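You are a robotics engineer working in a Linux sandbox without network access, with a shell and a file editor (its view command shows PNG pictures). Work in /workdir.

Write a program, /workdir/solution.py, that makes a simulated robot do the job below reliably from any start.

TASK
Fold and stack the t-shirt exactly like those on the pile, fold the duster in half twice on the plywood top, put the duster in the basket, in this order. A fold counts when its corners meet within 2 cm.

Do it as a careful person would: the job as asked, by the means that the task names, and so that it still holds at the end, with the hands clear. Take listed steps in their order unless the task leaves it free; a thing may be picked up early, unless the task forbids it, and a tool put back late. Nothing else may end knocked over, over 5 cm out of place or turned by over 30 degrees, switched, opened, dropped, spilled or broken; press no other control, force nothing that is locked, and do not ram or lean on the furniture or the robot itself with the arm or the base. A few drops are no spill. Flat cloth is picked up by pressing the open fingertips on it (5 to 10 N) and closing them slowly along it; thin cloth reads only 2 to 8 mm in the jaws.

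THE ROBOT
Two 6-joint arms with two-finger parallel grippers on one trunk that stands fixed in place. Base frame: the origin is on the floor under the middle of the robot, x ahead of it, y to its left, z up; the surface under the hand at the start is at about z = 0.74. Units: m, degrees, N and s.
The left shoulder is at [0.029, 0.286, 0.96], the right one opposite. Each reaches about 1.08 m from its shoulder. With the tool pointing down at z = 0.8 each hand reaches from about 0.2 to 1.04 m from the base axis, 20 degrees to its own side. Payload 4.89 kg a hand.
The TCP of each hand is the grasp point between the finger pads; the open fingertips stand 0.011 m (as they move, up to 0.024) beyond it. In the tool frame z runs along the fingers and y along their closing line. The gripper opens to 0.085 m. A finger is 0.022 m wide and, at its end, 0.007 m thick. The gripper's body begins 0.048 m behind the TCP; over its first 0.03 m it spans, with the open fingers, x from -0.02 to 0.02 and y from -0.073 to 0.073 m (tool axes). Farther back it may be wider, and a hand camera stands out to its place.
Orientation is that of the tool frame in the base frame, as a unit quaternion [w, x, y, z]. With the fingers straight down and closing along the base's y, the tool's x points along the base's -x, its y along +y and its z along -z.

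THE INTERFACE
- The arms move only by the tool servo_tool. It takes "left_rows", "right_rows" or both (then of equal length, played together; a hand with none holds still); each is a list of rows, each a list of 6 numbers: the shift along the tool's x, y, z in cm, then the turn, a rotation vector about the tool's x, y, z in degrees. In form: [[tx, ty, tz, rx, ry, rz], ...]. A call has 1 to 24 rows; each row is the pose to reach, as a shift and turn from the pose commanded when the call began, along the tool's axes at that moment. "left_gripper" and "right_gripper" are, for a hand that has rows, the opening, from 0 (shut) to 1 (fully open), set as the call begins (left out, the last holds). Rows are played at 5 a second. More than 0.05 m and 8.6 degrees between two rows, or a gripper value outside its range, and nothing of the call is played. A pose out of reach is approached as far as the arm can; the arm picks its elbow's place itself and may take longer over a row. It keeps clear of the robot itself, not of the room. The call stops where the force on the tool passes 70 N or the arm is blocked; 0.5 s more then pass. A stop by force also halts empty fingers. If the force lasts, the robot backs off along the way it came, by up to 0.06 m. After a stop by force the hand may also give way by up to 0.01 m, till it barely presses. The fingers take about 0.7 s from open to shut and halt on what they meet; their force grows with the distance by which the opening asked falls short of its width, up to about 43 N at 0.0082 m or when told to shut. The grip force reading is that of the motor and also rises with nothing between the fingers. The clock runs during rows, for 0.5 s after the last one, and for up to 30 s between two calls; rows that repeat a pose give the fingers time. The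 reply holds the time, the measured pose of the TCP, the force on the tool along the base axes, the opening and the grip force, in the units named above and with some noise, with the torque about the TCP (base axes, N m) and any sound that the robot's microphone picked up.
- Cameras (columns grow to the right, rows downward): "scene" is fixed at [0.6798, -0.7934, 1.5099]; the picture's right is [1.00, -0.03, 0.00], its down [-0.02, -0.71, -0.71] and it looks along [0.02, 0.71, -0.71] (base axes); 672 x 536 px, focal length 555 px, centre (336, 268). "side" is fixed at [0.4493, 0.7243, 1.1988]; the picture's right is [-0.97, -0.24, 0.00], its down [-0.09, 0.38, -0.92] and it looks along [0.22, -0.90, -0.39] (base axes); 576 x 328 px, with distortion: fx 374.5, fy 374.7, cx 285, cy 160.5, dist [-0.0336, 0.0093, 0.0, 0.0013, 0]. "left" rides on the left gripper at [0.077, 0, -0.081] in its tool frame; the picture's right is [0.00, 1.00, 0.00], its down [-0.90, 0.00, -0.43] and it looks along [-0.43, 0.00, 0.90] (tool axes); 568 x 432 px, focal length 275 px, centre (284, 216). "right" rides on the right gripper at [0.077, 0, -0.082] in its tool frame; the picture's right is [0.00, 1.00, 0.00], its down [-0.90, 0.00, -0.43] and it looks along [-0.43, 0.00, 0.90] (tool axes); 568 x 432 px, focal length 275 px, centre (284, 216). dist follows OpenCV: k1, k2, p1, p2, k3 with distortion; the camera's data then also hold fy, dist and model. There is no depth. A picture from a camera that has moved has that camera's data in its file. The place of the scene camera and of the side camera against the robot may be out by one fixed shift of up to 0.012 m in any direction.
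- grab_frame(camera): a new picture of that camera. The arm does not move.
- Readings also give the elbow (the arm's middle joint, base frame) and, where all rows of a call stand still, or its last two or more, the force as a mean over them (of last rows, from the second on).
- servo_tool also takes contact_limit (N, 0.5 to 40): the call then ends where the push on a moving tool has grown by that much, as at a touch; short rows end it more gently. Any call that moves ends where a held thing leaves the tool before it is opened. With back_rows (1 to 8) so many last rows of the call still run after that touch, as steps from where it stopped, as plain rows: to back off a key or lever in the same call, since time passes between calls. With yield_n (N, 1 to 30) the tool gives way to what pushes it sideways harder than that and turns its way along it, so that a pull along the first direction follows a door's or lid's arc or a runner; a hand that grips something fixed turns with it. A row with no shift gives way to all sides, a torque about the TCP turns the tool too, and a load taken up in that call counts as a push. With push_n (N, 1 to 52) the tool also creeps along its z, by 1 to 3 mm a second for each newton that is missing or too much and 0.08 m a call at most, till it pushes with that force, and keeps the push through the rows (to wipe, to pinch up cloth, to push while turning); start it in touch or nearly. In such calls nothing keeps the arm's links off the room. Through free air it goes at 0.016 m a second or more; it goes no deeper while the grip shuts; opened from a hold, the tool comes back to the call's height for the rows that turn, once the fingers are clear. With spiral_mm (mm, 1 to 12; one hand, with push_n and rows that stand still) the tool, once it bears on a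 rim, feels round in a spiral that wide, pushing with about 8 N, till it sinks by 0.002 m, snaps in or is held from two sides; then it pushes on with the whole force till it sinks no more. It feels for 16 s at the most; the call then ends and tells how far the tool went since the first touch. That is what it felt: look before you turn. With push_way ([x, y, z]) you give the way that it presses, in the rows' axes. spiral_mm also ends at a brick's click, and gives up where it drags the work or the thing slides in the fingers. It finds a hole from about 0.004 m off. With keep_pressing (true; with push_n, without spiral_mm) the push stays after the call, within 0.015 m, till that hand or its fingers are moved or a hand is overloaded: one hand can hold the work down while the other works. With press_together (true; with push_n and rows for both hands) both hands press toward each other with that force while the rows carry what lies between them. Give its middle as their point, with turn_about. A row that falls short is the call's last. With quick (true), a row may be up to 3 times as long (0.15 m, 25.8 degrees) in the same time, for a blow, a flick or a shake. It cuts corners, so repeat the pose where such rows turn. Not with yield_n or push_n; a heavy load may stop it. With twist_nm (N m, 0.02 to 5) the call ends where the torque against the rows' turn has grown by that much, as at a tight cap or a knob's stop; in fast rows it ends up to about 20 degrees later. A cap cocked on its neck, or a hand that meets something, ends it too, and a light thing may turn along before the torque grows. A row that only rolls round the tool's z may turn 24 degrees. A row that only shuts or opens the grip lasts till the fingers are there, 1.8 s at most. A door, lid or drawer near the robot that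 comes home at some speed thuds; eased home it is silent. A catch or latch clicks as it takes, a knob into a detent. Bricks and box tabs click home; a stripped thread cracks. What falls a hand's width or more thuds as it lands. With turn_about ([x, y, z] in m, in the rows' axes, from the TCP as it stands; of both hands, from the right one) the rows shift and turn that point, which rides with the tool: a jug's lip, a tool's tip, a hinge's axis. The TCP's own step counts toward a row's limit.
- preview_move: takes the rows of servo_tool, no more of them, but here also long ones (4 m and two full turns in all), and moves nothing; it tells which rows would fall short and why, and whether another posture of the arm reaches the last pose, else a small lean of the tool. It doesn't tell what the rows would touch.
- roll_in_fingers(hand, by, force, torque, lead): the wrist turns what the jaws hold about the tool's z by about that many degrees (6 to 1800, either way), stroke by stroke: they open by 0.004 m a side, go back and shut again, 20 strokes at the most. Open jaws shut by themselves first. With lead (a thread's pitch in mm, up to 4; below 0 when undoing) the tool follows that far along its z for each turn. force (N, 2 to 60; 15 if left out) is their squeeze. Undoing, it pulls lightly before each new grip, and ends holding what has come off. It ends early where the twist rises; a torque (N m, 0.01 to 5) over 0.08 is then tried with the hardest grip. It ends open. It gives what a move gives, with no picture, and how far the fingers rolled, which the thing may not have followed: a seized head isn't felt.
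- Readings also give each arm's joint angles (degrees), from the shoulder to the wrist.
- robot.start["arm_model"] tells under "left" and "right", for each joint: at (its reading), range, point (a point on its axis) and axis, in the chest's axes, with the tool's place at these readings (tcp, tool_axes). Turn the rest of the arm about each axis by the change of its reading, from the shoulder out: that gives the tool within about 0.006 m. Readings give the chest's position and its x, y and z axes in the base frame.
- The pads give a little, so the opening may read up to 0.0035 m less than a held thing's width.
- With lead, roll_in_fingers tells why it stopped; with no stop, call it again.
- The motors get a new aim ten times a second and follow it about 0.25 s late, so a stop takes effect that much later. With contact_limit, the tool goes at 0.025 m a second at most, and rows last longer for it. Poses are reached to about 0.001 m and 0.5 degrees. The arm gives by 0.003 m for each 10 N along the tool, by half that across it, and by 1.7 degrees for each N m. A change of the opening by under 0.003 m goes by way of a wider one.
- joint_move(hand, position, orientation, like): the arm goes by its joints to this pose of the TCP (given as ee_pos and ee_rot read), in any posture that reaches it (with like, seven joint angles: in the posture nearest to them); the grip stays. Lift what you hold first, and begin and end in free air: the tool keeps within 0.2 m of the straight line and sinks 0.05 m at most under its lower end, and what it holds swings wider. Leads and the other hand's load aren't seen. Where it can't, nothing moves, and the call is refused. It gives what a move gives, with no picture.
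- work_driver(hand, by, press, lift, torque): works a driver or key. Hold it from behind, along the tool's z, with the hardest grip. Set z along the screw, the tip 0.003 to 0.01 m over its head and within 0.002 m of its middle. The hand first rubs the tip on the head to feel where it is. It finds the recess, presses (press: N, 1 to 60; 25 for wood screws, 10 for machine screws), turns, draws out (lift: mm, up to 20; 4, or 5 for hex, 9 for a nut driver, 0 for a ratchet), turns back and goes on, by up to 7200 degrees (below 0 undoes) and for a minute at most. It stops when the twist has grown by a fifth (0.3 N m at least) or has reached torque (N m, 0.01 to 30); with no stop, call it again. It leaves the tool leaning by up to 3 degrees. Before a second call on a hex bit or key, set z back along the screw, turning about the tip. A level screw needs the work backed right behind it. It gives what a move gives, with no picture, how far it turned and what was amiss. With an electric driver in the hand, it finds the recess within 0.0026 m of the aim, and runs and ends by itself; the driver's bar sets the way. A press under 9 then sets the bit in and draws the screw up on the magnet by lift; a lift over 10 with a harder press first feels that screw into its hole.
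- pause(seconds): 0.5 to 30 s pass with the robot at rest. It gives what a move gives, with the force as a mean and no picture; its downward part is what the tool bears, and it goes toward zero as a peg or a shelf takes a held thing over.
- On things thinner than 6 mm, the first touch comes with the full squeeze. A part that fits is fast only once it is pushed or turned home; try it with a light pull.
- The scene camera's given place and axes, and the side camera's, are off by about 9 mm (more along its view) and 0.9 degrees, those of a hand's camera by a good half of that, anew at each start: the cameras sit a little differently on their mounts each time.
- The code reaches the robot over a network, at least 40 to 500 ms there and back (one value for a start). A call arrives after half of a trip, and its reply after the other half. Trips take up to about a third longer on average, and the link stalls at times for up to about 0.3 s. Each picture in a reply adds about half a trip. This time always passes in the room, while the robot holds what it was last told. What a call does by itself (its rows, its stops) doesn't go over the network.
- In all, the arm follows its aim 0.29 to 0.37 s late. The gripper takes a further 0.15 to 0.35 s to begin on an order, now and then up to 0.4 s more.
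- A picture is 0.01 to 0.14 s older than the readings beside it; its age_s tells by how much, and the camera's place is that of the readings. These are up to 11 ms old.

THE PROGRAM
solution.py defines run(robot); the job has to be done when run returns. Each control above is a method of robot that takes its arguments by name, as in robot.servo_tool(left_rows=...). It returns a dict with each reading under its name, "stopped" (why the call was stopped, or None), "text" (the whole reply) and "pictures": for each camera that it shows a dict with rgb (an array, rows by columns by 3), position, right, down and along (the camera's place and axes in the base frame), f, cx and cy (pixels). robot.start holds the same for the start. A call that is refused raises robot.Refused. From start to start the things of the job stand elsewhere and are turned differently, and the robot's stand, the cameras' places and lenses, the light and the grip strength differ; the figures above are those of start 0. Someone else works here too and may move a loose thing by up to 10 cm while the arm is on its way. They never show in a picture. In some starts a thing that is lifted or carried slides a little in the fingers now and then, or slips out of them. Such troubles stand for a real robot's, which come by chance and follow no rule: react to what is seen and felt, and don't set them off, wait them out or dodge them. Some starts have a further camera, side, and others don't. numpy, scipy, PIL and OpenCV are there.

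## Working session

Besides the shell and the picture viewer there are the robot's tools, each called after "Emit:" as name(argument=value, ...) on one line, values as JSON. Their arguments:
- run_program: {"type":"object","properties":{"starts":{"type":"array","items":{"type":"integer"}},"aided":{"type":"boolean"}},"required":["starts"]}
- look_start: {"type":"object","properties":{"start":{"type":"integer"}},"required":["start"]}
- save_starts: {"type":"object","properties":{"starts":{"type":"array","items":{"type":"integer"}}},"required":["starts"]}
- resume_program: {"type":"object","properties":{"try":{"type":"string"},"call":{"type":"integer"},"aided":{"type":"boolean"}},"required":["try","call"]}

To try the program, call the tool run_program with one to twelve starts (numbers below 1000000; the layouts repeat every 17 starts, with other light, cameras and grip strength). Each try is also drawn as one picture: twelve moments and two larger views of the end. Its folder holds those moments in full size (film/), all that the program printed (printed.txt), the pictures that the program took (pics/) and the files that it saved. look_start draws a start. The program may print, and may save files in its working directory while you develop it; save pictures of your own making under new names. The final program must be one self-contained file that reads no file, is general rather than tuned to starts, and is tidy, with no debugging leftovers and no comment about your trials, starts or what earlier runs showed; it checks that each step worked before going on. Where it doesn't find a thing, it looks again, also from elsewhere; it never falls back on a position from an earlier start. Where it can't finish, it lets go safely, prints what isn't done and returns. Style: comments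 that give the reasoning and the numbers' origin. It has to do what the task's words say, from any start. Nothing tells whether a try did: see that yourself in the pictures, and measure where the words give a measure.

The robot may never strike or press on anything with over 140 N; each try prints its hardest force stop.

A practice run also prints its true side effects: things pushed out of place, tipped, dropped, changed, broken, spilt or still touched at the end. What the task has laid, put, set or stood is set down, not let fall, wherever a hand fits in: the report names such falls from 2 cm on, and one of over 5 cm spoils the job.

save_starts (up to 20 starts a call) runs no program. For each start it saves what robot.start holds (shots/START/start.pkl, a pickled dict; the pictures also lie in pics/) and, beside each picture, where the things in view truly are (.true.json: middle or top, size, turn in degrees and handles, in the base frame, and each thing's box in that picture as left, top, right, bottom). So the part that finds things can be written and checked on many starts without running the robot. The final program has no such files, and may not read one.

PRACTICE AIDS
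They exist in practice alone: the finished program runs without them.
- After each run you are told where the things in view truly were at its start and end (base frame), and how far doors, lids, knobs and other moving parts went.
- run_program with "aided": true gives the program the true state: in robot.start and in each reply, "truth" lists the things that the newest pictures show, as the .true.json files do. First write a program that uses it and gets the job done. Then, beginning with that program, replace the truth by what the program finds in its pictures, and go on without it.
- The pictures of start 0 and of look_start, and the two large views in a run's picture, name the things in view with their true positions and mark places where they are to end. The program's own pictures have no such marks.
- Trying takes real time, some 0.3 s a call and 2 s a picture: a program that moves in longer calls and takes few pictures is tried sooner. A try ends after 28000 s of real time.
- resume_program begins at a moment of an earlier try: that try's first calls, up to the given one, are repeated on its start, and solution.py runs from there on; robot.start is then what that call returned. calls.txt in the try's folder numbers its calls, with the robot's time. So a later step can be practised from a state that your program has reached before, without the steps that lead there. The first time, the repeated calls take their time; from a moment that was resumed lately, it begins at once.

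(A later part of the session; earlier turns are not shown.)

```bash
cd /workdir && python3 dev/pk.py 030 && cp tmp/m.png tmp/pk030.png && python3 dev/corner.py 030 && cp tmp/m.png tmp/c030.png; cat src/f_job.py
```

```text
# --------------------------------------------------------------------------------------- the steps

class Hold:
    """How the two hands hold a crease that runs along v of a frame; the jaws close along u.

    They pinch at half to either side of v = middle and then draw apart by spread each, so that the
    crease doesn't sag. With vee each leans toward the other, which keeps the wrists apart. The
    turns are their yaws against u: at (-90, 90) both cameras are on the outside.
    """

    def __init__(self, half, spread=0.0, vee=(0, 0), turns=(-90, 90), middle=0.0):
        self.half, self.spread, self.middle = half, spread, middle
        self.vee, self.turns = vee, turns

    def at(self, frame, u=0.0, height=0.0, tilt=0.0):
        """Both hands' poses. With tilt the fingers lean toward +u."""
        half = self.half + self.spread * (height > 0)
        return {hand: pose(frame.point(u, self.middle + side * half), height, frame.angle + turn,
                           tilt * frame.u - side * inward * frame.v)
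                for hand, side, inward, turn in zip(HANDS, (1, -1), self.vee, self.turns)}


# How to pinch: the jaws' first opening, and the least and the most that they then read. A layer is
# doubled in the jaws and reads about 0.0033 (shirt) or 0.0028 (duster). Too little is a miss, or
# the top layer alone where both are needed. Too much is a wad, which squeezes out when lifted.
Grip = namedtuple("Grip", "width least most force", defaults=[7])
SHIRT_LAYER = Grip(0.04, 0.0015, 0.0065)
SHIRT_ANY = Grip(0.04, 0.0015, 0.012)
SHIRT_AND_FLAP = Grip(0.065, 0.0055, 0.014)
DUSTER_LAYER = Grip(0.045, 0.0017, 0.0065)
# The left hand needs both layers. The right one is on the crease, where either holds the other.
DUSTER_HALVES = Grip(0.05, (0.0038, 0.0018), 0.0088)
DUSTER_CREASE = Grip(0.04, 0.0018, 0.014, force=5)

TILT = 25    # fingers that point along the laid cloth leave its crease lying, not standing
# The strip is held this far from its middle. That takes a side flap along, near enough to its
# centre of weight for it to hang straight, and leaves room for both wrists.
STRIP_GRIP = 0.072
# Where the duster is folded: clear of the pile, and askew so that the arms reach both creases.
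HALF_PLACE = Frame((0.596, -0.301), 60)
PACKET_PLACE = HALF_PLACE.shifted(0, turn=-90)
# As the duster's second fold is laid, its upper half drifts about 0.012 toward the open edges.
# Hands that travel this far across for each metre along draw the lower half the same way.
SLANT = 0.15
CORNER_GAP = 0.02    # what the task allows


class Job:
    def __init__(self, robot):
        self.arms = Arms(robot)
        self.eye = Eye(robot, self.arms)
        self.taken_from = None    # the poses in which the cloth was last pinched
        self.pile = self.basket = self.packet = None

    def carry(self, hold, *stations, **pace):
        """Take both hands through the stations, each given as to Hold.at."""
        self.arms.go(*(hold.at(*station) for station in stations), **pace)

    def loose_hands(self, grip):
        return [hand for hand, least in zip(HANDS, np.broadcast_to(grip.least, 2))
                if not least < self.arms.opening(hand) < grip.most]

    def pick_up(self, seen, hold, place, lift, grip, floor=0.0):
        """Pinch the cloth at one station and take it through those of the lift."""
        arms, spots = self.arms, hold.at(*place)
        arms.go(*({hand: at_height(spot, height) for hand, spot in spots.items()}
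                  for height in (0.17, 0.09)), opening=WIDEST, rest=2)
        if not seen.confirmed and self.eye.has_moved(seen):
            raise Interrupted("the cloth has been moved")
        self.taken_from, loose = spots, HANDS
        for _ in range(3):
            arms.pinch({hand: spots[hand] for hand in loose}, grip.width, floor, grip.force)
            loose = self.loose_hands(grip)
            if not loose:
                # Pressed tips slide by a millimetre or two. Made up for afterwards, that would
                # stretch the duster with 4 N, and the inner layers would creep out of the jaws.
                hold.half, pressed = arms.span() / 2, dict(arms.at)
                # A layer that is barely caught drops out when it leaves the table. The first
                # station is low enough to go back from, so the jaws are read again there.
                with suppress(Slipped):
                    self.carry(hold, lift[0], step=0.025, rest=2)
                loose = self.loose_hands(grip)
                if not loose:
                    return self.carry(hold, *lift[1:], step=0.035)
                arms.holding -= set(loose)
                arms.go(pressed, step=0.015, rest=1)
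            arms.undo_pinch(loose, grip.width, grip.force)
        raise Interrupted("the fingers get no hold of the cloth")

    def put_back(self):
        """Lay what the hands still hold where it was taken from, and leave them open and high."""
        arms = self.arms
        heights = [arms.at[hand][2] for hand in HANDS]
        if arms.holding and min(heights) > 0.02:
            arms.holding.clear()
            arms.go(*({hand: at_height(spot, level) for hand, spot in self.taken_from.items()}
                      for level in (max(heights), 0.018)), step=0.03)
        arms.let_go(0.04, rise=max(0.0, 0.15 - min(arms.at[hand][2] for hand in HANDS)))

    def step(self, name, seen, find, act, find_result):
        """Act on the thing seen and give the result found. While that isn't there and the thing is
        found as it was before, try again."""
        for _ in range(4):
            if seen is None:
                break
            try:
                act(seen)
                result = find_result()
                if result:
                    return result
                print(f"{name}: it doesn't lie as it should")
            except Interrupted as trouble:
                print(f"{name}: {trouble}")
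                self.put_back()
            before, seen = seen, find()
            if seen:
                seen.confirmed = seen.offset(before) < 0.005
        raise Unfinished(f"couldn't {name}")

    # ----- the shirt

    def find_pile(self, height=PILE_TOP / 2, slack=0.025):    # it is widest half way up
        return self.eye.find(FOLDED_SHIRT, self.eye.orange, height, range(-45, 46, 3), OVER_PILE,
                             slack)

    def find_shirt(self, shape, angles):
        return self.eye.find(shape, self.eye.orange, 0.003, angles, OVER_TABLE, slack=0.02,
                             beside=self.pile)

    def fold_and_stack_shirt(self):
        self.eye.calibrate()
        self.pile = self.find_pile()
        if not self.pile:
            raise Unfinished("the pile isn't to be seen")
        find_flat = partial(self.find_shirt, FLAT_SHIRT, range(-180, 180, 5))
        shirt = find_flat()
        if not shirt:
            raise Unfinished("no flat t-shirt is to be seen")
        # The shirt lies across in front of the robot; its collar points left or right.
        collar_left = shirt.frame.u[1] > 0
        angles = np.arange(-45, 46, 3) + (90 if collar_left else -90)
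        near_folded = (FOLDED_SIDE, OPEN_SIDE) if collar_left else (OPEN_SIDE, FOLDED_SIDE)
        find_half = partial(self.find_shirt, shirt_shape(*near_folded), angles)
        find_strip = partial(self.find_shirt, STRIP, angles)
        shirt = self.step("fold the shirt's near side", shirt, find_flat, self.fold_near_side,
                          find_half)
        self.step("fold the shirt's far side", shirt, find_half, self.fold_far_side, find_strip)
        self.pile = self.find_pile() or self.pile
        shirt = find_strip()
        if shirt and self.beyond_left_hand(shirt) > 0.03:
            shirt = self.step("draw the shirt within reach", shirt, find_strip, self.draw_nearer,
                              find_strip)
        self.pile = self.step("stack the shirt", shirt, find_strip, self.stack, self.find_stack)

    @staticmethod
    def across(shirt):
        """The shirt's frame, turned so that u runs across it away from the robot."""
        return shirt.frame.shifted(0, turn=-90 * np.sign(shirt.frame.u[1]))

    def fold_side(self, shirt, crease, lift, lay):
        # 0.31 to either side is 0.025 inside the hem and the shoulder. The cameras are inside.
        # The knit is stretchy: a spread of 0.01 tautens it with 2 N.
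        hold = Hold(0.31, 0.01, turns=(90, -90))
        self.pick_up(shirt, hold, (crease,), lift, SHIRT_LAYER)
        self.carry(hold, *lay, step=0.03)
        self.arms.let_go(0.03)

    def fold_near_side(self, shirt):
        """The side with its sleeve is 0.25 long and must hang clear before it is laid under. The
        same move brings the shirt toward the robot, so that the left hand reaches the far crease,
        and close up to the pile. With the collar to the left it is turned a little toward the
        way that it will lie on the pile."""
        start = self.across(shirt)
        turn = np.clip((-5 if shirt.frame.u[1] > 0 else -2) - start.angle, -10, 10)
        middle = (0.465, self.pile.outline[:, 1].min() - 0.37)
        start, end = start.shifted(-SIDE), Frame(middle, start.angle + turn).shifted(-SIDE)
        self.fold_side(shirt, start,
                       [(start, 0.005, 0.04), (start.toward(end, 0.3), 0.1, 0.2),
                        (start.toward(end, 0.7), 0.23, 0.31), (end, 0.3, 0.27)],
                       [(end, 0.145, 0.125, TILT / 2), (end, 0.015, 0.012, TILT)])

    def fold_far_side(self, shirt):
        """The crease goes round the first one on an arc, so the folded side stays where it is."""
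        crease = self.across(shirt).shifted(SIDE)
        self.fold_side(shirt, crease,
                       [(crease, -0.008, 0.04), (crease, -0.06, 0.13), (crease, -0.15, 0.21),
                        (crease, -0.25, 0.245)],
                       [(crease, -0.12, 0.105, -TILT / 2), (crease, -0.012, 0.014, -TILT)])

    def beyond_left_hand(self, shirt):
        """How far the left hand's place on the last crease is past the 0.89 it reaches upright."""
        place = shirt.frame.point(0, STRIP_GRIP)
        return np.linalg.norm(place - self.arms.bases["left"][:2]) - 0.89

    @staticmethod
    def strip_hold(shirt, half):
        """With the collar to the left, the right wrist can't turn its camera to the outside. That
        hand then leans to make room for it."""
        if shirt.frame.u[1] > 0:
            return Hold(half, 0.002, vee=(2, 18), turns=(-90, -90))
        return Hold(half, 0.002, vee=(5, 5))

    def draw_nearer(self, shirt):
        """Draw the strip along by its left end, high enough for that end to come onto the pile."""
        way = np.sign(shirt.frame.u[1])
        end = shirt.frame.shifted(way * 0.3)
        pull = way * (self.beyond_left_hand(shirt) / 0.85 + 0.01)    # 0.85 of it is toward the arm
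        self.pick_up(shirt, self.strip_hold(shirt, 0.105), (end,),
                     [(end, 0.15 * pull, 0.04), (end, 0.6 * pull, 0.07),
                      (end, pull, PILE_TOP + 0.015)], SHIRT_ANY)
        self.arms.let_go(0.04)

    def stack(self, shirt):
        """Lift the strip by its middle till both halves hang (0.365), and lay it on the pile from
        the collar's end to the crease's. The last 0.03 of the cloth is in the jaws.

        The halves hang a little apart. Drawing them 0.04 over the pile takes up that slack, but
        leaves the lower one 0.018 short; a pinch 0.009 toward the collar gives it that back.
        """
        strip, pile = shirt.frame.shifted(0.009), self.pile.frame
        hold, way = self.strip_hold(shirt, STRIP_GRIP), np.sign(strip.u[1])
        self.pick_up(shirt, hold, (strip,),
                     [(strip, 0, 0.03), (strip, way * 0.04, 0.2), (strip, way * 0.11, 0.41)],
                     SHIRT_AND_FLAP)
        halfway = Frame(pile.point(0.33, -0.19), (strip.angle + pile.angle) / 2)
        self.carry(hold, (halfway, 0, 0.43), (pile, 0.435, 0.42), step=0.035)
        self.carry(hold, (pile, 0.42, PILE_TOP + 0.33), (pile, 0.147, PILE_TOP + 0.085, 8),
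                   (pile, 0.036, PILE_TOP + 0.022, 15), step=0.03)
        self.arms.let_go(0.035)

    def find_stack(self):
        """The pile, if the shirt on it hasn't changed its outline."""
        stack = self.find_pile(PILE_TOP + 0.015, slack=0.035)
        return stack if stack and stack.offset(self.pile) < 0.035 else None

    # ----- the duster
    # Once it is folded, the u of its frame points away from the last crease. Folded twice it is a
    # packet, with both halves of the first crease along its side toward -v.

    def fold_duster(self):
        find_flat = partial(self.eye.find_duster, 0, OVER_BASKET, 0.016)    # its edges are wavy
        flat = find_flat()
        if not flat:
            raise Unfinished("no flat duster is to be seen")
        length, width = flat.size
        find_half = partial(self.find_fold, HALF_PLACE, (length / 2, width))
        half = self.step("fold the duster once", flat, find_flat, self.fold_once, find_half)
        self.packet = self.step("fold the duster again", half, find_half, self.fold_again,
                                partial(self.find_packet, (width / 2, length / 2)))

    def find_fold(self, place, size, lay_again=None, yaw=HALF_PLACE.angle):
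        """The duster, folded to that size and lying about at that place, if its corners meet.

        Layers that hang from their crease fall into line by themselves, so a packet that has landed
        badly is laid again.
        """
        viewpoints = [(place.origin, 0.3, yaw), (place.origin, 0.45, yaw), (place.origin, 0.55, 0)]
        find = partial(self.eye.find_duster, place.angle, viewpoints, 0.05, size)
        duster = find()
        for _ in range(2):
            if lay_again and duster and duster.corner_gap() > CORNER_GAP:
                try:
                    lay_again(duster)
                except Interrupted as trouble:
                    print(f"tidy the duster: {trouble}")
                    self.put_back()
                duster = find()
        return duster if duster and duster.corner_gap() <= CORNER_GAP else None

    def find_packet(self, size):
        return self.find_fold(PACKET_PLACE, size, self.lay_packet_again)

    @staticmethod
    def middle_line(duster, turn=0):
        """The frame of the line that halves the duster, and half that line's length. The edges are
        wavy, so the line's ends are taken from the rim."""
        frame = duster.frame.shifted(0, turn=turn)
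        rim = frame.local(duster.edges)
        ends = rim[np.abs(rim[:, 0]) < 0.012, 1]
        return frame.shifted(0, (ends.max() + ends.min()) / 2), np.ptp(ends) / 2

    @staticmethod
    def narrow_hold(half, vee, inset):
        """Hold the second crease 0.026 from the open edges, which are staggered by 0.01, and by the
        inset from the first crease. The hands are then only 0.08 apart and need a vee of 14 in
        all; much more, and a pinch with the fingers' corners leaves the lower layer behind."""
        return Hold(half - (inset + 0.026) / 2, -0.0005, vee, middle=(inset - 0.026) / 2)

    def draw_down(self, hold, crease, slant, first, *others):
        """Take the hands through stations toward the crease, slanting in from its +v side."""
        def station(u, height, tilt):
            return crease.shifted(0, slant * u), u, height, tilt

        self.carry(hold, station(*first), step=0.03, rest=5)    # a second to stop swinging
        self.carry(hold, *(station(*other) for other in others), step=0.02)

    def lay(self, hold, place, hanging, slant=0.0):
        """Lay down what hangs, with its middle at that place and its crease toward -u.

        A folded edge is stiff, and kinks if it is stood on its end. So the hands go on an arc that
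        starts flat. In all they travel 1.7 times what they sink, which draws every layer taut from
        the crease, and so their corners together.
        """
        arc = [(1.65, 0.95, TILT / 2), (0.8, 0.68, TILT), (0.3, 0.33, TILT)]
        self.draw_down(hold, place.shifted(-hanging / 2), slant,
                       (1.75 * hanging, hanging + 0.015, TILT / 2),
                       *((u * hanging, height * hanging, tilt) for u, height, tilt in arc),
                       (0, 0.013, TILT))
        self.arms.let_go(0.028)

    def fold_once(self, duster):
        """Lift the duster out by its middle line and lay it on the plywood, one half under."""
        line, half = self.middle_line(duster)
        hold, hanging = Hold(half - 0.025, turns=(-90, -90)), duster.size[0] / 2
        clear = hanging + RIM + 0.05
        self.pick_up(duster, hold, (line,), [(line, 0, 0.04), (line, -0.03, clear)], DUSTER_LAYER,
                     floor=BASKET_FLOOR)
        self.carry(hold, (line.toward(HALF_PLACE.shifted(hanging), 0.8), 0, clear), step=0.035)
        self.lay(hold, HALF_PLACE, hanging)

    def fold_again(self, duster):
        """The right hand pinches on the first crease: beside it, it would dent that crease."""
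        line, half = self.middle_line(duster, turn=-90)
        hold, hanging = self.narrow_hold(half, vee=(6, 8), inset=0.008), duster.size[1] / 2
        self.pick_up(duster, hold, (line,), [(line, 0.005, 0.04), (line, 0.04, 0.83 * hanging)],
                     DUSTER_HALVES, floor=0.002)
        self.lay(hold, PACKET_PLACE, hanging, SLANT)

    def take_packet(self, duster, floor=0.0):
        """One finger comes down beside the crease and the other above the cloth. The hand leans
        so that the first is the lower: it gets under the crease, and that rides up it into the
        jaws with all its layers. A pinch from on top would take the upper layers alone."""
        hold = self.narrow_hold(duster.size[1] / 2, vee=(8, 10), inset=0.02)
        rim = duster.frame.local(duster.edges)
        left, right = (duster.frame.point(rim[np.abs(rim[:, 1] - v) < 0.012, 0].min(), v)
                       for v in (hold.half, -hold.half))
        crease = Frame((left + right) / 2, heading(left - right) - 90)
        beside = DUSTER_CREASE.width / 2 - 0.007    # the lower finger lands 0.007 off the crease
        self.pick_up(duster, hold, (crease, beside, 0, 15),
                     [(crease, 0.025, 0.05, 10), (crease, 0.09, duster.size[0])], DUSTER_CREASE,
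                     floor + 0.002)
        return hold, crease

    def lay_packet_again(self, duster):
        hold, _ = self.take_packet(duster)
        self.lay(hold, PACKET_PLACE, duster.size[0], SLANT)

    def put_duster_away(self):
        self.step("put the duster in the basket", self.packet,
                  partial(self.find_packet, self.packet.size), self.carry_to_basket,
                  self.find_in_basket)

    def carry_to_basket(self, duster):
        # Its far sides may be against the wall, which is as pale: half its outline must do.
        self.basket = self.eye.find(BASKET, self.eye.pale, RIM, range(-45, 46, 3), OVER_BASKET,
                                    slack=0.015, share=0.45)
        if not self.basket:
            raise Unfinished("the basket isn't to be seen")
        hanging, clear = duster.size[0], duster.size[0] + RIM + 0.05
        hold, crease = self.take_packet(duster)
        self.carry(hold, (crease, 0.12, clear), (self.basket.frame, 0.03, clear, 15), step=0.035,
                   rest=2)
        if self.eye.has_gone(self.basket):
            self.carry(hold, (crease, 0.15, clear), step=0.035)
            self.lay(hold, PACKET_PLACE, hanging, SLANT)
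            raise Interrupted("the basket has been moved")
        self.lay_in_basket(hold, hanging)

    def lay_in_basket(self, hold, hanging):
        """As on the plywood, but with the shorter run and the smaller tilt that there is room for.
        It ends a little past the middle, so that the leaning hands stay clear of the near rim."""
        self.draw_down(hold, self.basket.frame.shifted(0.005 - hanging / 2), SLANT,
                       (0.172, hanging + 0.02, 20), (0.168, 0.98 * hanging, 20),
                       (0.088, 0.75 * hanging, 20), (0.033, 0.36 * hanging, 20), (0, 0.018, 15))
        self.arms.let_go(0.028, rise=0.15)

    def lay_in_basket_again(self, duster):
        hold, _ = self.take_packet(duster, BASKET_FLOOR)
        self.lay_in_basket(hold, duster.size[0])

    def find_in_basket(self):
        duster = self.find_fold(self.basket.frame, self.packet.size, self.lay_in_basket_again, 180)
        return duster if duster and self.basket.covers(duster.edges, -0.01).all() else None


def run(robot):
    job = Job(robot)
    tasks = [("fold and stack the t-shirt", job.fold_and_stack_shirt),
             ("fold the duster twice", job.fold_duster),
             ("put the duster in the basket", job.put_duster_away)]
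    try:
        while tasks:
            tasks[0][1]()
            print("Done:", tasks.pop(0)[0])
    except (Unfinished, Interrupted, robot.Refused) as reason:
        print(f"Stopped: {reason}. Not done:", "; ".join(name for name, _ in tasks))
        with suppress(Interrupted, robot.Refused):
            job.put_back()
```

View /workdir/tmp/pk030.png

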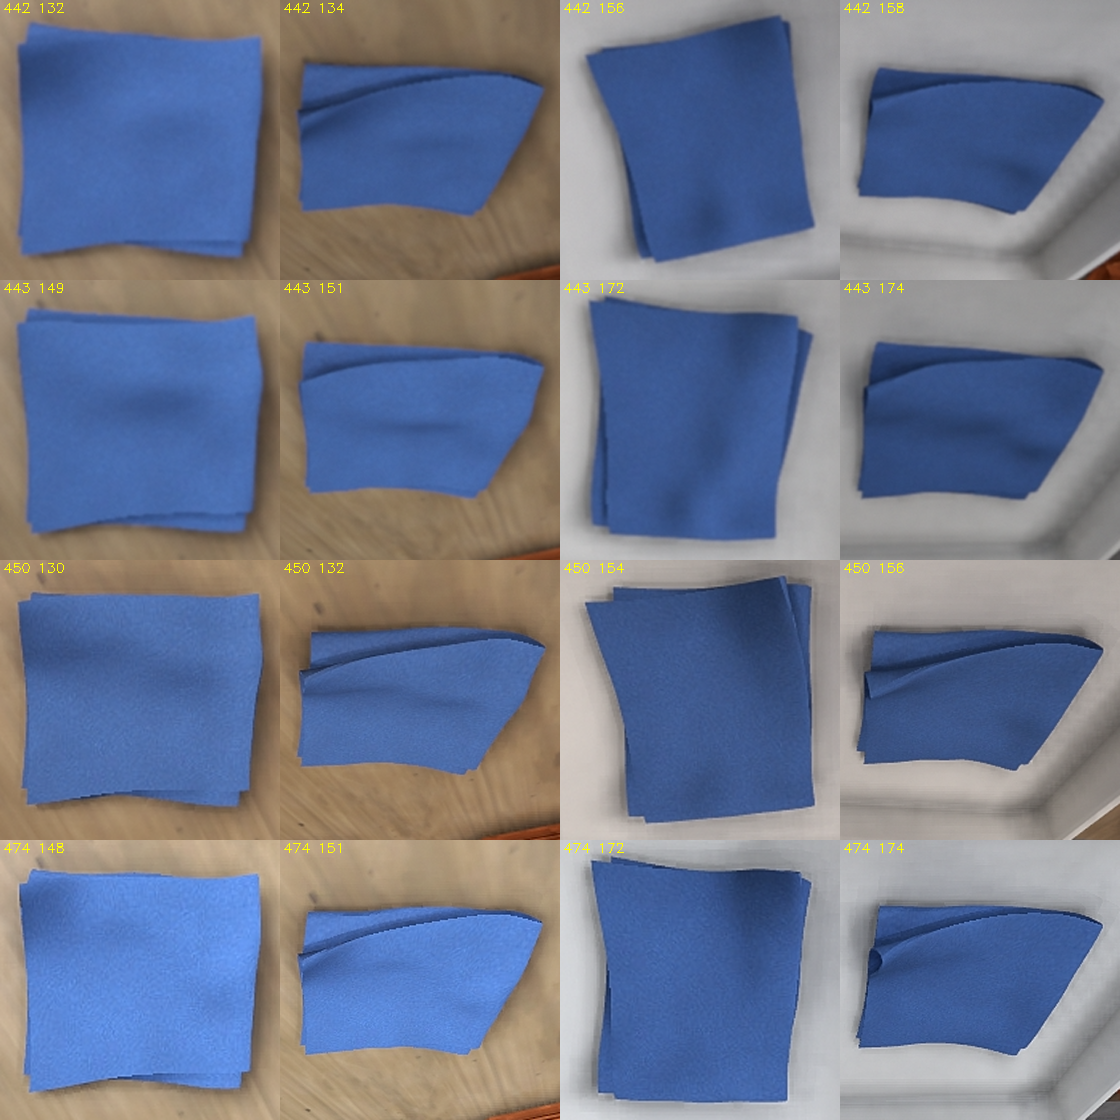

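View /workdir/tmp/c030.png

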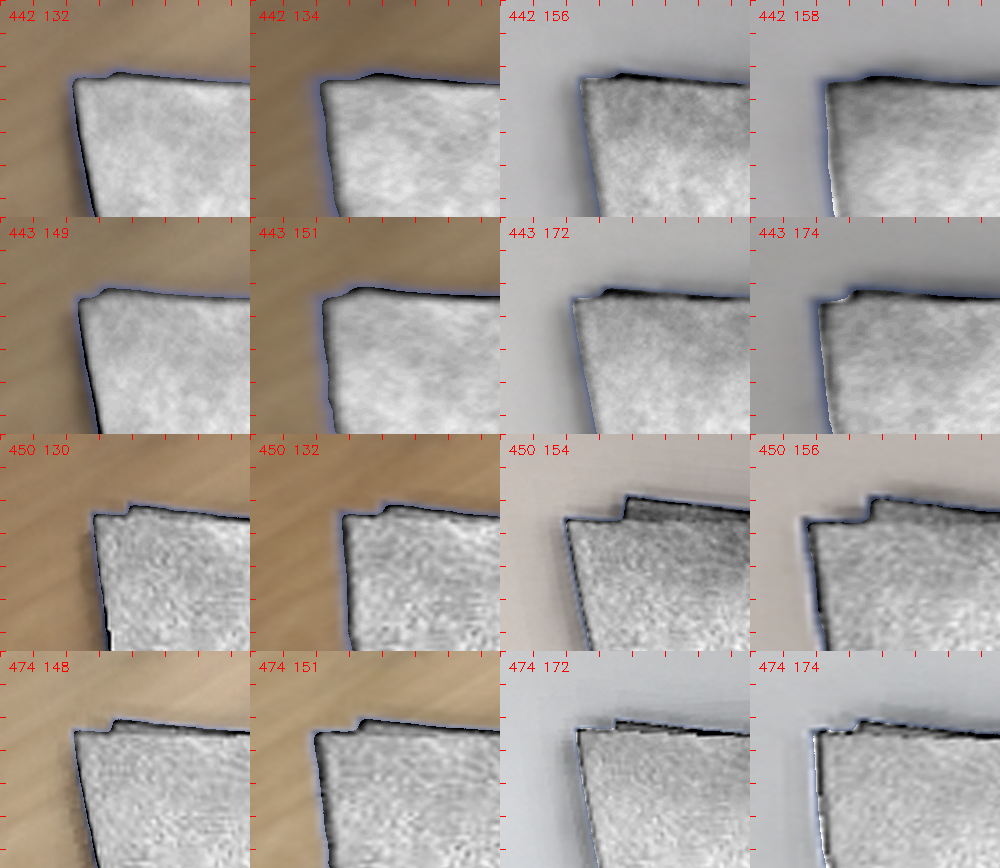

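```bash
cd /workdir && cat src/a_head.py src/b_arms.py; cat dev/peek.py
```

```text
"""Fold and stack the t-shirt like those on the pile, fold the duster twice, put it in the basket.

Every fold is made the same way: both hands pinch the cloth on the line where the crease is to be,
lift that line until the part to be folded hangs, and lay the cloth down again with that part
underneath. The fingers thus only ever hold creases, and the corners fall together by themselves.
The shirt lies print up and those on the pile are folded to the back, so it is never turned over.

Units are metres, degrees and newtons, in the robot's base frame. Heights are above the table.
"""
from collections import namedtuple
from contextlib import suppress
from functools import partial

import cv2
import numpy as np
from scipy.optimize import least_squares
from scipy.spatial import cKDTree
from scipy.spatial.transform import Rotation

HANDS = ("left", "right")
TABLE = 0.74    # z of the plywood top; each pinch feels for the cloth, so "about" is enough
PLYWOOD = np.array([(0.24, 1.02), (-1.1, 0.27)])    # x and y of its part within the arms' reach


class Unfinished(Exception):
    """The job can't be taken further; the message says why."""


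def unit(angle):
    return np.array([np.cos(np.radians(angle)), np.sin(np.radians(angle))])


def heading(vector):
    return np.degrees(np.arctan2(vector[1], vector[0]))


def wrap(angle, period=360):
    return (angle + period / 2) % period - period / 2


def on_plywood(points):
    return np.all((points > PLYWOOD[:, 0]) & (points < PLYWOOD[:, 1]), axis=-1)


class Frame:
    """Axes on the table: u runs from the origin in the direction of angle, v to its left."""

    def __init__(self, origin, angle):
        self.origin, self.angle = np.array(origin, float), angle
        self.u, self.v = unit(angle), unit(angle + 90)

    def point(self, u, v=0.0):
        return self.origin + u * self.u + v * self.v

    def shifted(self, u, v=0.0, turn=0.0):
        return Frame(self.point(u, v), self.angle + turn)

    def toward(self, other, share):
        return Frame(self.origin + share * (other.origin - self.origin),
                     self.angle + share * (other.angle - self.angle))

    def local(self, points):
        return (np.asarray(points) - self.origin) @ np.array([self.u, self.v]).T

    def world(self, points):
        return self.origin + np.asarray(points) @ np.array([self.u, self.v])


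# -------------------------------------------------------------------------------------------- arms
# A pose is an array of six: x, y and height of the shut fingertips, the yaw, and how far the
# fingers lean toward +x and +y. At yaw 0 the jaws close along y and the camera is on the -x side.

TIP = 0.024       # the shut fingertips stand this far beyond the TCP
WIDEST = 0.085    # the jaws' full opening
EMPTY = 0.0012    # empty jaws read up to 0.0003, one thickness of cloth 0.0015
DOWN = Rotation.from_quat([0, 1, 0, 0])


class Interrupted(Exception):
    """A step can't go on as planned: a thing has moved, or an arm met something or fell short."""


class Slipped(Interrupted):
    """The cloth has left the fingers."""


def pose(point, height, yaw=0.0, lean=(0.0, 0.0)):
    return np.array([point[0], point[1], height, yaw, lean[0], lean[1]], float)


def at_height(spot, height):
    return pose(spot, height, spot[3], spot[4:])


def leaning(lean):
    return Rotation.from_rotvec([lean[1], -lean[0], 0], degrees=True)


def tool_at(spot):
    """The TCP's position and rotation for a pose."""
    turn = leaning(spot[4:]) * Rotation.from_euler("z", spot[3], degrees=True) * DOWN
    return spot[:3] + [0, 0, TABLE] - turn.apply([0, 0, TIP]), turn


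class Arms:
    """Moves the hands through poses.

    The robot counts rows from the pose last commanded, and a loaded arm stands off that pose. So
    the commanded pose is kept here, and set to the readings only when the hand rests in free air.
    """

    def __init__(self, robot):
        self.robot, self.reply = robot, robot.start
        self.bases = {hand: np.add(robot.start["chest position"],
                                   robot.start["arm_model"][hand]["point"][0]) for hand in HANDS}
        self.at = {hand: self.measured(hand, 0.0) for hand in HANDS}
        self.holding = set()

    def opening(self, hand):
        return self.reply[hand + "_opening"]

    def force(self, hand):
        return np.array(self.reply.get(hand + "_mean force", self.reply[hand + "_ft_force"]))

    def measured(self, hand, near_yaw):
        turn = Rotation.from_quat(np.roll(self.reply[hand + "_ee_rot"], -1))
        fingers = turn.apply([0, 0, 1])
        lean = np.degrees(np.arccos(np.clip(-fingers[2], -1, 1))) * unit(heading(fingers))
        yaw = heading((leaning(lean).inv() * turn * DOWN.inv()).apply([1, 0, 0]))
        tip = self.reply[hand + "_ee_pos"] + TIP * fingers
        return pose(tip, tip[2] - TABLE, near_yaw + wrap(yaw - near_yaw), lean)

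    def span(self):
        """How far apart the two hands' fingertips are."""
        return np.linalg.norm(self.measured("left", 0)[:2] - self.measured("right", 0)[:2])

    def reaches(self, hand, spot):
        """Whether the arm gets to the pose with its elbow still a little bent.

        The lengths are those of robot.start["arm_model"]: 0.242 from the TCP to the wrist, which is
        0.134 beside the arm's plane and 0.1 from the forearm's end. Upper arm and forearm span
        0.817 when straight.
        """
        place, turn = tool_at(spot)
        fingers = turn.apply([0, 0, 1])
        wrist = place - 0.242 * fingers - self.bases[hand]
        aside = np.degrees(np.arcsin(min(1, 0.134 / np.linalg.norm(wrist[:2]))))
        plane = heading(wrist) + (aside if hand == "left" else -aside)
        link = np.cross(fingers, [*unit(plane + 90), 0])
        end = wrist - 0.1 * link / np.linalg.norm(link)
        return np.hypot(end[:2] @ unit(plane), end[2]) < 0.795

    def outward(self, hand, point):
        return unit(heading(point[:2] - self.bases[hand][:2]))

    def within_reach(self, hand, spot):
        """The pose, with the fingers leaning outward as far as the arm needs to get there.

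        If that helps, they lean only across their closing line, so that both tips land alike.
        """
        way, outward = unit(spot[3]), self.outward(hand, spot)
        way = np.sign(way @ outward) * way if abs(way @ outward) > 0.4 else outward
        for extra in range(40):
            leant = spot + np.r_[np.zeros(4), extra * way]
            if self.reaches(hand, leant):
                break
        return leant

    def call(self, paths, opening=None, **options):
        """One call of servo_tool, with a list of poses for each hand that moves."""
        for hand, path in paths.items():
            place, turn = tool_at(self.at[hand])
            options[hand + "_rows"] = [
                [*(100 * turn.inv().apply(to - place)).tolist(),
                 *(turn.inv() * to_turn).as_rotvec(degrees=True).tolist()]
                for to, to_turn in map(tool_at, path)]
            if opening is not None:
                options[hand + "_gripper"] = float(opening / WIDEST)
        self.reply = self.robot.servo_tool(**options)
        self.at.update({hand: path[-1] for hand, path in paths.items()})

    def go(self, *stations, step=0.04, opening=None, rest=0):
        """Move through the stations, each a pose by hand; step is the way covered in one row."""
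        stations = [{hand: self.within_reach(hand, spot) for hand, spot in station.items()}
                    for station in stations]
        ways = {hand: np.array([self.at[hand]] + [station[hand] for station in stations])
                for hand in stations[0]}
        legs = np.zeros(len(stations))
        for way in ways.values():    # a row may have 0.05 m and 8.6 degrees
            shifts = np.diff([tool_at(spot)[0] for spot in way], axis=0)
            legs = np.max([legs, np.linalg.norm(shifts, axis=1) / step,
                           np.linalg.norm(np.diff(way[:, 3:], axis=0), axis=1) / 7.5], axis=0)
        marks = np.r_[0, np.cumsum(legs + 1e-6)]
        shares = np.r_[0.5, np.ones(int(marks[-1])), 0.5]    # half rows start and stop it gently
        times = np.r_[np.cumsum(shares) / shares.sum(), np.ones(rest)] * marks[-1]
        for part in np.array_split(times, -(-len(times) // 24)):
            self.call({hand: np.column_stack([np.interp(part, marks, column) for column in way.T])
                       for hand, way in ways.items()}, opening)
            self.check(ways)

    def check(self, hands):
        """Raise Interrupted unless these hands have arrived and still hold their cloth."""
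        now = {hand: self.measured(hand, self.at[hand][3]) for hand in hands}
        short = any(np.linalg.norm(now[hand][:3] - self.at[hand][:3]) > 0.015 for hand in hands)
        lost = sorted(hand for hand in self.holding if self.opening(hand) < EMPTY)
        if short or self.reply["stopped"]:
            self.at.update(now)
        if lost:
            self.holding -= set(lost)
            raise Slipped(f"the cloth slipped out of the {' and '.join(lost)} hand")
        if short:
            raise Interrupted(self.reply["stopped"] or "an arm fell short of its aim")

    def pinch(self, spots, width, floor, force):
        """Press the open fingertips on the cloth and shut them along it."""
        spots = {hand: self.within_reach(hand, spot) for hand, spot in spots.items()}
        # A leaning finger, 0.022 wide, touches down earlier by its corner.
        near = {hand: at_height(spot, floor + 0.01 + 0.011 * unit(np.hypot(*spot[4:]))[1])
                for hand, spot in spots.items()}
        self.go({hand: at_height(spot, np.clip(self.at[hand][2], spot[2] + 0.02, spot[2] + 0.1))
                 for hand, spot in near.items()}, near, opening=width, rest=2)
        for hand in spots:
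            if np.linalg.norm(self.force(hand)) < 2.5:
                self.at[hand] = np.r_[self.measured(hand, 0)[:3], self.at[hand][3:]]
        touch = {hand: at_height(spot, spot[2] - 0.007) for hand, spot in near.items()}
        # The fingers take no cloth along unless they press with 5 N before they begin to shut.
        for rows in (4, 2, 2, 3):
            self.call({hand: [spot] * rows for hand, spot in touch.items()}, push_n=force)
            if all(self.force(hand)[2] > 0.72 * force for hand in spots):
                break
        self.slide_fingers(touch, (width / 2, 0.0), force)
        self.holding |= set(spots)

    def undo_pinch(self, hands, width, force):
        """Open the fingers while they press, which draws the pleat between them flat again. Their
        tips draw back as they part, so it takes small steps to keep them on the cloth."""
        self.holding -= set(hands)
        self.slide_fingers({hand: self.at[hand] for hand in hands},
                           width * np.array([0.35, 0.6, 0.8, 1]), force)
        self.go({hand: at_height(self.at[hand], 0.025) for hand in hands})

    def slide_fingers(self, spots, openings, force):
        for opening in openings:
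            self.call({hand: [spot] * 2 for hand, spot in spots.items()}, opening, push_n=force)
        # The push has moved the commanded pose along the fingers; the arm gives 0.003 m per 10 N.
        for hand, spot in spots.items():
            fingers = tool_at(spot)[1].apply([0, 0, 1])
            depth = (self.measured(hand, 0)[:3] - spot[:3] - 0.0003 * self.force(hand)) @ fingers
            self.at[hand] = spot + np.r_[depth * fingers, 0, 0, 0]

    def let_go(self, width, hands=HANDS, rise=0.12):
        """Open just enough to free the crease, which wider jaws would push about, and rise.

        The crease then rests on the lower finger of a leaning hand, which would turn it over by
        rising straight. So the first 0.025 slant back, by about twice the lean.
        """
        self.holding -= set(hands)
        spots, first = {hand: self.at[hand] for hand in hands}, min(rise, 0.025)
        self.go(spots, opening=width, rest=1)
        spots = {hand: spot + first * np.r_[-spot[4:] / 25, 1, 0, 0, 0]
                 for hand, spot in spots.items()}
        self.go(spots, {hand: at_height(spot, spot[2] + rise - first)
                        for hand, spot in spots.items()}, step=0.035)
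PEEK=True
```

```bash
cd /workdir && cat src/c_view.py src/d_find.py src/e_eye.py
```

```text
# ---------------------------------------------------------------------------------------- pictures

RED, GREEN, BLUE = range(3)


class View:
    """A hand camera's picture, with the error of the camera's mount taken out.

    The mount's error is a shift (m) and a turn (radians) along the camera's own axes.
    """

    def __init__(self, picture, mount=np.zeros(6)):
        self.picture = picture
        self.rgb = cv2.GaussianBlur(np.asarray(picture["rgb"], np.float32), (0, 0), 0.7)
        # In glare the red of shirt and plywood runs into the top of the scale. Their green and
        # blue then tell what it would be: the rule is fitted to well-lit pictures of both.
        red, green, blue = np.moveaxis(self.rgb, -1, 0)
        guess = 0.78 * green * (green / (blue + 1)) ** 1.85
        self.rgb[..., RED] = np.where(red > 248, np.maximum(red, guess), red)
        axes = np.array([picture["right"], picture["down"], picture["along"]])
        self.place = np.array(picture["position"]) + mount[:3] @ axes
        self.axes = Rotation.from_rotvec(mount[3:]).as_matrix() @ axes
        self.focal = picture["f"]
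        self.centre = np.array([picture["cx"], picture["cy"]]) - 0.5    # to pixel indices

    def pixels(self, points, height):
        points = np.asarray(points, float)
        rays = (points - self.place[:2]) @ self.axes[:, :2].T
        rays += (TABLE + height - self.place[2]) * self.axes[:, 2]
        return self.centre + self.focal * rays[..., :2] / np.maximum(rays[..., 2:], 1e-3)

    def ground(self, pixels, height):
        slopes = (np.asarray(pixels, float) - self.centre) / self.focal
        rays = slopes @ self.axes[:2] + self.axes[2]
        drop = np.minimum(rays[..., 2:], -1e-3)
        return self.place[:2] + rays[..., :2] * (TABLE + height - self.place[2]) / drop

    def shows(self, pixels):
        """Which pixels are in the picture and clear of the hand's own open fingers.

        The fingertips come up to a slope of 0.14 below the axis and leave a gap of 0.3 to either
        side; the palm begins at 0.63. Each figure is cut by 0.06 for the mount's play.
        """
        x, y = np.moveaxis((pixels - self.centre) / self.focal, -1, 0)
        inside = np.all(np.abs(pixels - self.centre) < self.centre - 3, axis=-1)
        return inside & ((y < 0.08) | (np.abs(x) < 0.24) & (y < 0.57))

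    def tint(self, channel, against):
        """How far one colour channel outweighs another, from -1 to 1, whatever the brightness."""
        one, other = self.rgb[..., channel], self.rgb[..., against]
        return (one - other) / (one + other + 8)

    def on_table(self, image, points, height):
        """The image's values at these points, and which of the points the view shows."""
        pixels = self.pixels(points, height)
        return sample(image.astype(np.float32), pixels), self.shows(pixels)


def sample(image, pixels):
    columns, rows = np.moveaxis(np.atleast_2d(pixels).astype(np.float32), -1, 0)
    return cv2.remap(image, np.atleast_2d(columns), np.atleast_2d(rows), cv2.INTER_LINEAR,
                     borderMode=cv2.BORDER_REPLICATE).reshape(pixels.shape[:-1] + image.shape[2:])


def grid(xs, ys, step):
    return np.stack(np.meshgrid(np.arange(*xs, step), np.arange(*ys, step), indexing="ij"), -1)


def find_mount(pictures, area):
    """The mount's error that makes pictures of one flat area, taken from several poses, agree.

    The cameras sit some 5 mm and 0.5 degrees off. A crease that is 5 mm off parts the corners by
    10 mm, half of what is allowed, so the error is worth measuring.
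    """
    points = grid(*area, 0.003)
    mount = np.zeros(6)
    play = np.r_[[0.005] * 3, [np.radians(0.5)] * 3]
    for blur in (0.009, 0.003):    # first wide enough to bridge the error, then sharp
        views = [View(picture, mount) for picture in pictures]
        details = []
        for view in views:
            sigma = blur * view.focal / (view.place[2] - TABLE)
            layers = np.dstack([np.log(view.rgb[..., GREEN] + 8), 4 * view.tint(RED, GREEN)])
            details.append(cv2.GaussianBlur(layers, (0, 0), sigma)
                           - cv2.GaussianBlur(layers, (0, 0), 2 * sigma))
        margin = np.ones((int(3 * blur / 0.003) * 2 + 1,) * 2, np.uint8)
        seen = np.array([cv2.erode(view.shows(view.pixels(points, 0.002)).astype(np.uint8), margin)
                         for view in views], bool)
        strength = np.max([np.abs(sample(detail, view.pixels(points, 0.002))).sum(-1) * mask
                           for view, detail, mask in zip(views, details, seen)], axis=0)
        strength[seen.sum(0) < 2] = 0
        chosen = np.argsort(strength, axis=None)[-6000:]    # the edges, the print and the knots
        spots, weights = points.reshape(-1, 2)[chosen], seen.reshape(len(views), -1, 1)[:, chosen]

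        def disagreement(trial):
            values = np.array([sample(detail, View(picture, trial * play).pixels(spots, 0.002))
                               for picture, detail in zip(pictures, details)])
            mean = (values * weights).sum(0) / np.maximum(weights.sum(0), 1)
            return np.r_[((values - mean) * weights).ravel() / 0.01, trial]

        def slopes(trial):    # remap rounds to 1/32 pixel, so the differences need long steps
            return np.array([(disagreement(trial + step) - disagreement(trial - step)) / 0.2
                             for step in 0.1 * np.eye(6)]).T

        mount = play * least_squares(disagreement, mount / play, slopes, loss="soft_l1",
                                     max_nfev=12, xtol=1e-3).x
    return mount


# ------------------------------------------------------------------------------------------ shapes
# All measured in the pictures. A shirt's frame has u from the hem toward the collar, and its
# origin in the middle of the crease that halves it.

PILE_SIDE = 0.143    # the shirts on the pile are twice this wide
SIDE = 0.131         # the side creases, which open out by 0.015 toward the ends when it hangs
CREASE = 0.335       # from the hem; this brings the hem's corners under the ends of the shoulders
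PILE_TOP = 0.04      # two folded shirts
RIM = 0.055          # the basket's height
BASKET_FLOOR = 0.004
NECK = [(0.688, 0.09), (0.70, 0.08), (0.686, 0.04), (0.681, 0.0)]
OPEN_SIDE = [(0, 0.248), (0.415, 0.249), (0.399, 0.297), (0.532, 0.381), (0.645, 0.211)] + NECK
FOLDED_SIDE = [(0, SIDE), (0.673, SIDE)] + NECK
PILED_SIDE = [(CREASE, PILE_SIDE), (0.669, PILE_SIDE)] + NECK


def shirt_shape(left, right):
    return np.vstack([left, np.multiply(right, [1, -1])[-2::-1]]) - [CREASE, 0]


def rectangle(length, width):
    return np.array([(-1, -1), (1, -1), (1, 1), (-1, 1)]) * [length / 2, width / 2]


FLAT_SHIRT = shirt_shape(OPEN_SIDE, OPEN_SIDE)
STRIP = shirt_shape(FOLDED_SIDE, FOLDED_SIDE)
FOLDED_SHIRT = shirt_shape(PILED_SIDE, PILED_SIDE)
BASKET = rectangle(0.29, 0.33)


def rims_of(view, mask, height):
    """The rims of the mask's patches, largest first, as points on the plane at that height.

    Each comes with whether the view shows all of it. Patches under 400 pixels are noise.
    """
    fine = cv2.resize(mask.astype(np.float32), None, fx=2, fy=2).round().astype(np.uint8)
    rims = cv2.findContours(fine, cv2.RETR_EXTERNAL, cv2.CHAIN_APPROX_NONE)[0]
    rims = [rim[::2, 0] / 2 - 0.25 for rim in sorted(rims, key=cv2.contourArea, reverse=True)
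            if cv2.contourArea(rim) > 4 * 400]
    return [(view.ground(rim[view.shows(rim)], height), view.shows(rim).all()) for rim in rims]


def distance_to(polygon, points):
    """How far each point is from the polygon's rim."""
    spans = np.roll(polygon, -1, axis=0) - polygon
    offsets = points[..., None, :] - polygon
    share = np.clip((offsets * spans).sum(-1) / np.maximum((spans ** 2).sum(-1), 1e-9), 0, 1)
    return np.linalg.norm(offsets - share[..., None] * spans, axis=-1).min(-1)


def along(polygon, step=0.005):
    return np.vstack([np.linspace(start, end, int(np.linalg.norm(end - start) / step) + 1, False)
                      for start, end in zip(polygon, np.roll(polygon, -1, axis=0))])


def search(view, mask, shape, height, angles):
    """The frame, to 1 cm, in which the mask most fills the shape and least borders on it."""
    step = 0.01
    cells = int(np.linalg.norm(shape, axis=1).max() / step) + 5
    points = grid(*np.add(PLYWOOD, [-cells * step, cells * step]), step)
    values, shown = view.on_table(mask, points, height)
    votes = (2 * values - 1) * (shown & on_plywood(points))
    best = -np.inf
    for angle in angles:
        stamp = np.zeros((2 * cells + 1,) * 2, np.float32)
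        corners = Frame((0, 0), angle).world(shape)[:, ::-1] / step + cells
        cv2.fillPoly(stamp, [np.round(16 * corners).astype(np.int32)], 1, shift=4)
        stamp = 2 * stamp - cv2.dilate(stamp, np.ones((7, 7), np.uint8))
        scores = cv2.matchTemplate(votes, stamp, cv2.TM_CCORR)
        if scores.max() > best:
            best = scores.max()
            row, column = np.unravel_index(scores.argmax(), scores.shape)
            frame = Frame(points[row + cells, column + cells], angle)
    return frame


def refine(frame, shape, edges):
    """Shift and turn the frame till the shape lies on the edge points near it."""
    for band in (0.04, 0.02):
        near = edges[distance_to(shape, frame.local(edges)) < band]
        if len(near) < 20:
            break

        def misses(trial):    # the angle is scaled to move the rim about as much as the shifts do
            return distance_to(shape, Frame(trial[:2], 100 * trial[2]).local(near))

        fit = least_squares(misses, np.r_[frame.origin, frame.angle / 100], loss="cauchy",
                            f_scale=band / 4).x
        frame = Frame(fit[:2], 100 * fit[2])
    return frame


def corner_frame(rim, angle):
    """A four-cornered cloth's frame, with u near the given angle, and its corners in that frame.

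    Folded along v, a cloth that is a little skew misses by its length times the error in the one
    pair of edges and by its width times that in the other. So each pair counts by its square.
    """
    angle += wrap(cv2.minAreaRect(rim.astype(np.float32))[2] - angle, 90)
    corners = rim[np.argmax(Frame((0, 0), angle).local(rim) @ rectangle(2, 2).T, axis=0)]
    spans = rectangle(1, 1).T @ corners
    errors = wrap(np.array([heading(spans[0]), heading(spans[1]) - 90]) - angle)
    frame = Frame(corners.mean(0), angle + np.average(errors, weights=(spans ** 2).sum(1)))
    return frame, frame.local(corners)


# ----------------------------------------------------------------------------------------- looking
# All measuring is done with the right hand's camera, whose error can be found by moving it.
# A viewpoint is the point on the table that it looks at, its distance and the hand's yaw.

PARKED = pose((0.42, 0.33), 0.33)    # the left hand waits beside the table, out of the picture
OVER_TABLE = [((0.58, -0.45), 0.6, 0), ((0.58, -0.45), 0.6, 90), ((0.5, -0.3), 0.62, -90)]
OVER_PILE = [((0.44, 0.06), 0.55, 90), ((0.5, -0.02), 0.6, 0), ((0.5, 0.0), 0.6, 180)]
OVER_BASKET = [((0.82, 0.07), 0.5, 180), ((0.78, 0.0), 0.6, 90), ((0.76, -0.02), 0.6, 0)]


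class Sighting:
    """A thing as one view shows it: its frame, its shape in that frame, and its rim's points."""

    def __init__(self, view, colour, height, frame, shape, edges):
        self.view, self.colour, self.height = view, colour, height
        self.frame, self.shape, self.edges = frame, shape, edges
        self.outline, self.size = frame.world(shape), np.ptp(shape, axis=0)
        self.confirmed = False    # whether a second look has shown it in the same place

    def offset(self, other):
        return np.abs(self.outline - other.outline).max()

    def corner_gap(self):
        """How far apart the corners of a folded duster lie; u points away from its crease.

        The rim shows whichever layer sticks out. Layers that are turned against each other widen
        its far end by the gap, and a crease that is off the middle lengthens it by half the gap.
        """
        (length, width), rim = self.size, self.frame.local(self.edges)
        crease = np.median(rim[(rim[:, 0] < 0) & (np.abs(rim[:, 1]) < 0.35 * width), 0])
        corners = rim[np.argmax(rim @ [[1, 1], [1, -1]], axis=0), 0]
        far_end = rim[rim[:, 0] > corners.min() - 0.02, 1]
        return np.hypot(2 * max(0, corners.max() - crease - length),
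                        np.ptp(far_end) - width - 0.002)

    def covers(self, points, margin):
        outline = self.outline.astype(np.float32)
        depths = [cv2.pointPolygonTest(outline, point, True)
                  for point in points.reshape(-1, 2).tolist()]
        return np.reshape(depths, points.shape[:-1]) > -margin


class Eye:
    """Finds the things with the right hand's camera."""

    def __init__(self, robot, arms):
        self.robot, self.arms = robot, arms
        self.mount = self.orange_level = self.pale_level = None

    def picture(self):
        return self.robot.grab_frame(camera="right")["pictures"]["right"]

    def picture_from(self, point, distance, yaw):
        """The camera sits 0.077 beside the fingers and 0.105 behind their tips. The middle of what
        they leave free of its picture is 10 degrees off their line. That ray is aimed at the point,
        from as nearly above as the arm reaches."""
        cos, sin = unit(10)
        tips_to_point = [0.077 - distance * sin, 0, distance * cos - 0.105]
        for extra in range(30):
            spot = pose(point, 0, yaw, extra * self.arms.outward("right", point) - 10 * unit(yaw))
            spot[:3] -= tool_at(spot)[1].apply(tips_to_point)
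            if self.arms.reaches("right", spot):
                break
        self.arms.go({"left": PARKED, "right": spot}, opening=WIDEST, step=0.045, rest=2)
        return self.picture()

    def calibrate(self):
        """Measure how the camera sits on the hand and how it sees the colours."""
        point, far, _ = OVER_TABLE[0]
        area = ((0.27, 1.0), (-1.05, -0.2))    # clear of the pile and the basket, which stand up
        for _ in range(3):
            pictures = [self.picture_from(point, *stance) for stance in
                        ((far, 0), (0.33, -90), (0.42, 0), (0.33, 90), (0.56, 90), (far, 0))]
            first, last = View(pictures[0]), View(pictures[-1])
            self.learn_colours(last, area)
            if not self.differ(first, last, self.orange, 0, grid(*area, 0.004)):
                self.mount = find_mount(pictures[1:], area)
                return
        raise Unfinished("the things on the table don't keep still")

    def learn_colours(self, view, area):
        points = grid(*area, 0.005)
        redness, shown = view.on_table(view.tint(RED, GREEN), points, 0)
        blueness, _ = view.on_table(view.tint(BLUE, RED), points, 0)
        level = 0.15    # plywood has 0.05 to 0.11, orange cloth 0.17 to 0.31
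        for _ in range(3):
            wood, cloth = redness[shown & (redness < level)], redness[shown & (redness >= level)]
            if min(len(wood), len(cloth)) > 500:
                level = 0.6 * np.median(wood) + 0.4 * np.median(cloth)
        self.orange_level = level
        # The white basket is bluer than plywood by about 0.17.
        self.pale_level = np.median(blueness[shown & (redness < level)]) + 0.07

    def orange(self, view):
        return view.tint(RED, GREEN) > self.orange_level

    def pale(self, view):
        return view.tint(BLUE, RED) > self.pale_level

    @staticmethod
    def blue(view):
        return view.tint(BLUE, RED) > 0.18    # the duster has about 0.38, white 0

    @staticmethod
    def lit(view):
        brightness = view.rgb.max(-1)    # the other hand, which may be in the way, is black
        return brightness > 0.55 * np.median(brightness)

    @staticmethod
    def is_wide(patch):
        """Whether these points of a 0.004 grid make up a band wider than 0.012."""
        return cv2.erode(patch.astype(np.uint8), np.ones((4, 4), np.uint8)).sum() > 25

    def differ(self, before, now, colour, height, points, among=True):
        """Whether the colour has come or gone."""
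        was, shown_before = before.on_table(colour(before), points, height)
        has, shown_now = now.on_table(colour(now), points, height)
        clear = now.on_table(self.lit(now), points, height)[0] > 0.5
        return self.is_wide((np.abs(was - has) > 0.5) & shown_before & shown_now & clear & among)

    def glance(self):
        """The view from where the camera is, and a grid on the table under it."""
        view = View(self.picture(), self.mount)
        return view, grid(*np.add.outer(view.place[:2], [-0.3, 0.3]), 0.004)

    def has_moved(self, cloth):
        """Whether the cloth lies elsewhere now, as far as the camera sees from where it is.

        Creases stand up to 0.012 high, and seem shifted by as much in a view that slants by 45
        degrees. What is seen at a flatter angle is left out.
        """
        now, points = self.glance()
        steep = np.linalg.norm(points - now.place[:2], axis=-1) < now.place[2] - TABLE
        return self.differ(cloth.view, now, cloth.colour, cloth.height, points,
                           steep & cloth.covers(points, 0.035))

    def has_gone(self, basket):
        """Whether plywood shows where the basket stood; what the hands carry may hide some."""
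        now, points = self.glance()
        bare, shown = now.on_table(self.lit(now) & ~self.pale(now), points, basket.height)
        return self.is_wide((bare > 0.5) & shown & basket.covers(points, -0.01))

    def views(self, viewpoints):
        return (View(self.picture_from(*viewpoint), self.mount) for viewpoint in viewpoints)

    def find(self, shape, colour, height, angles, viewpoints, slack, share=0.9, beside=None):
        """The thing of that shape, or None. That share of its outline, as far as it is in view and
        not on the thing beside it, must have an edge within the slack."""
        for view in self.views(viewpoints):
            mask = colour(view)
            edges = np.vstack([rim for rim, _ in rims_of(view, mask, height)] + [np.zeros((0, 2))])
            if beside:
                edges = edges[~beside.covers(edges, 0.02)]
            if len(edges) < 100:
                continue
            frame = refine(search(view, mask, shape, height, angles), shape, edges)
            outline = frame.world(along(shape))
            usable = view.shows(view.pixels(outline, height))
            if beside:
                usable &= ~beside.covers(outline, 0.025)
            gaps = cKDTree(edges).query(outline[usable])[0]
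            if usable.mean() > 0.55 and np.mean(gaps < slack) > share:
                return Sighting(view, colour, height, frame, shape, edges)
        return None

    def find_duster(self, angle, viewpoints, slack, size=None):
        """The duster, with u near the given angle, if it lies as a rectangle of that size."""
        height = 0.007    # in the basket, or folded on the plywood
        for view in self.views(viewpoints):
            rims = [rim for rim, whole in rims_of(view, self.blue(view), height)
                    if whole and on_plywood(rim.mean(0))]
            if rims:
                frame, corners = corner_frame(rims[0], angle)
                shape = rectangle(*(2 * np.abs(corners).mean(0) if size is None else size))
                duster = Sighting(view, self.blue, height, frame, shape, rims[0])
                if distance_to(duster.outline, duster.edges).max() < slack:
                    return duster
        return None
```

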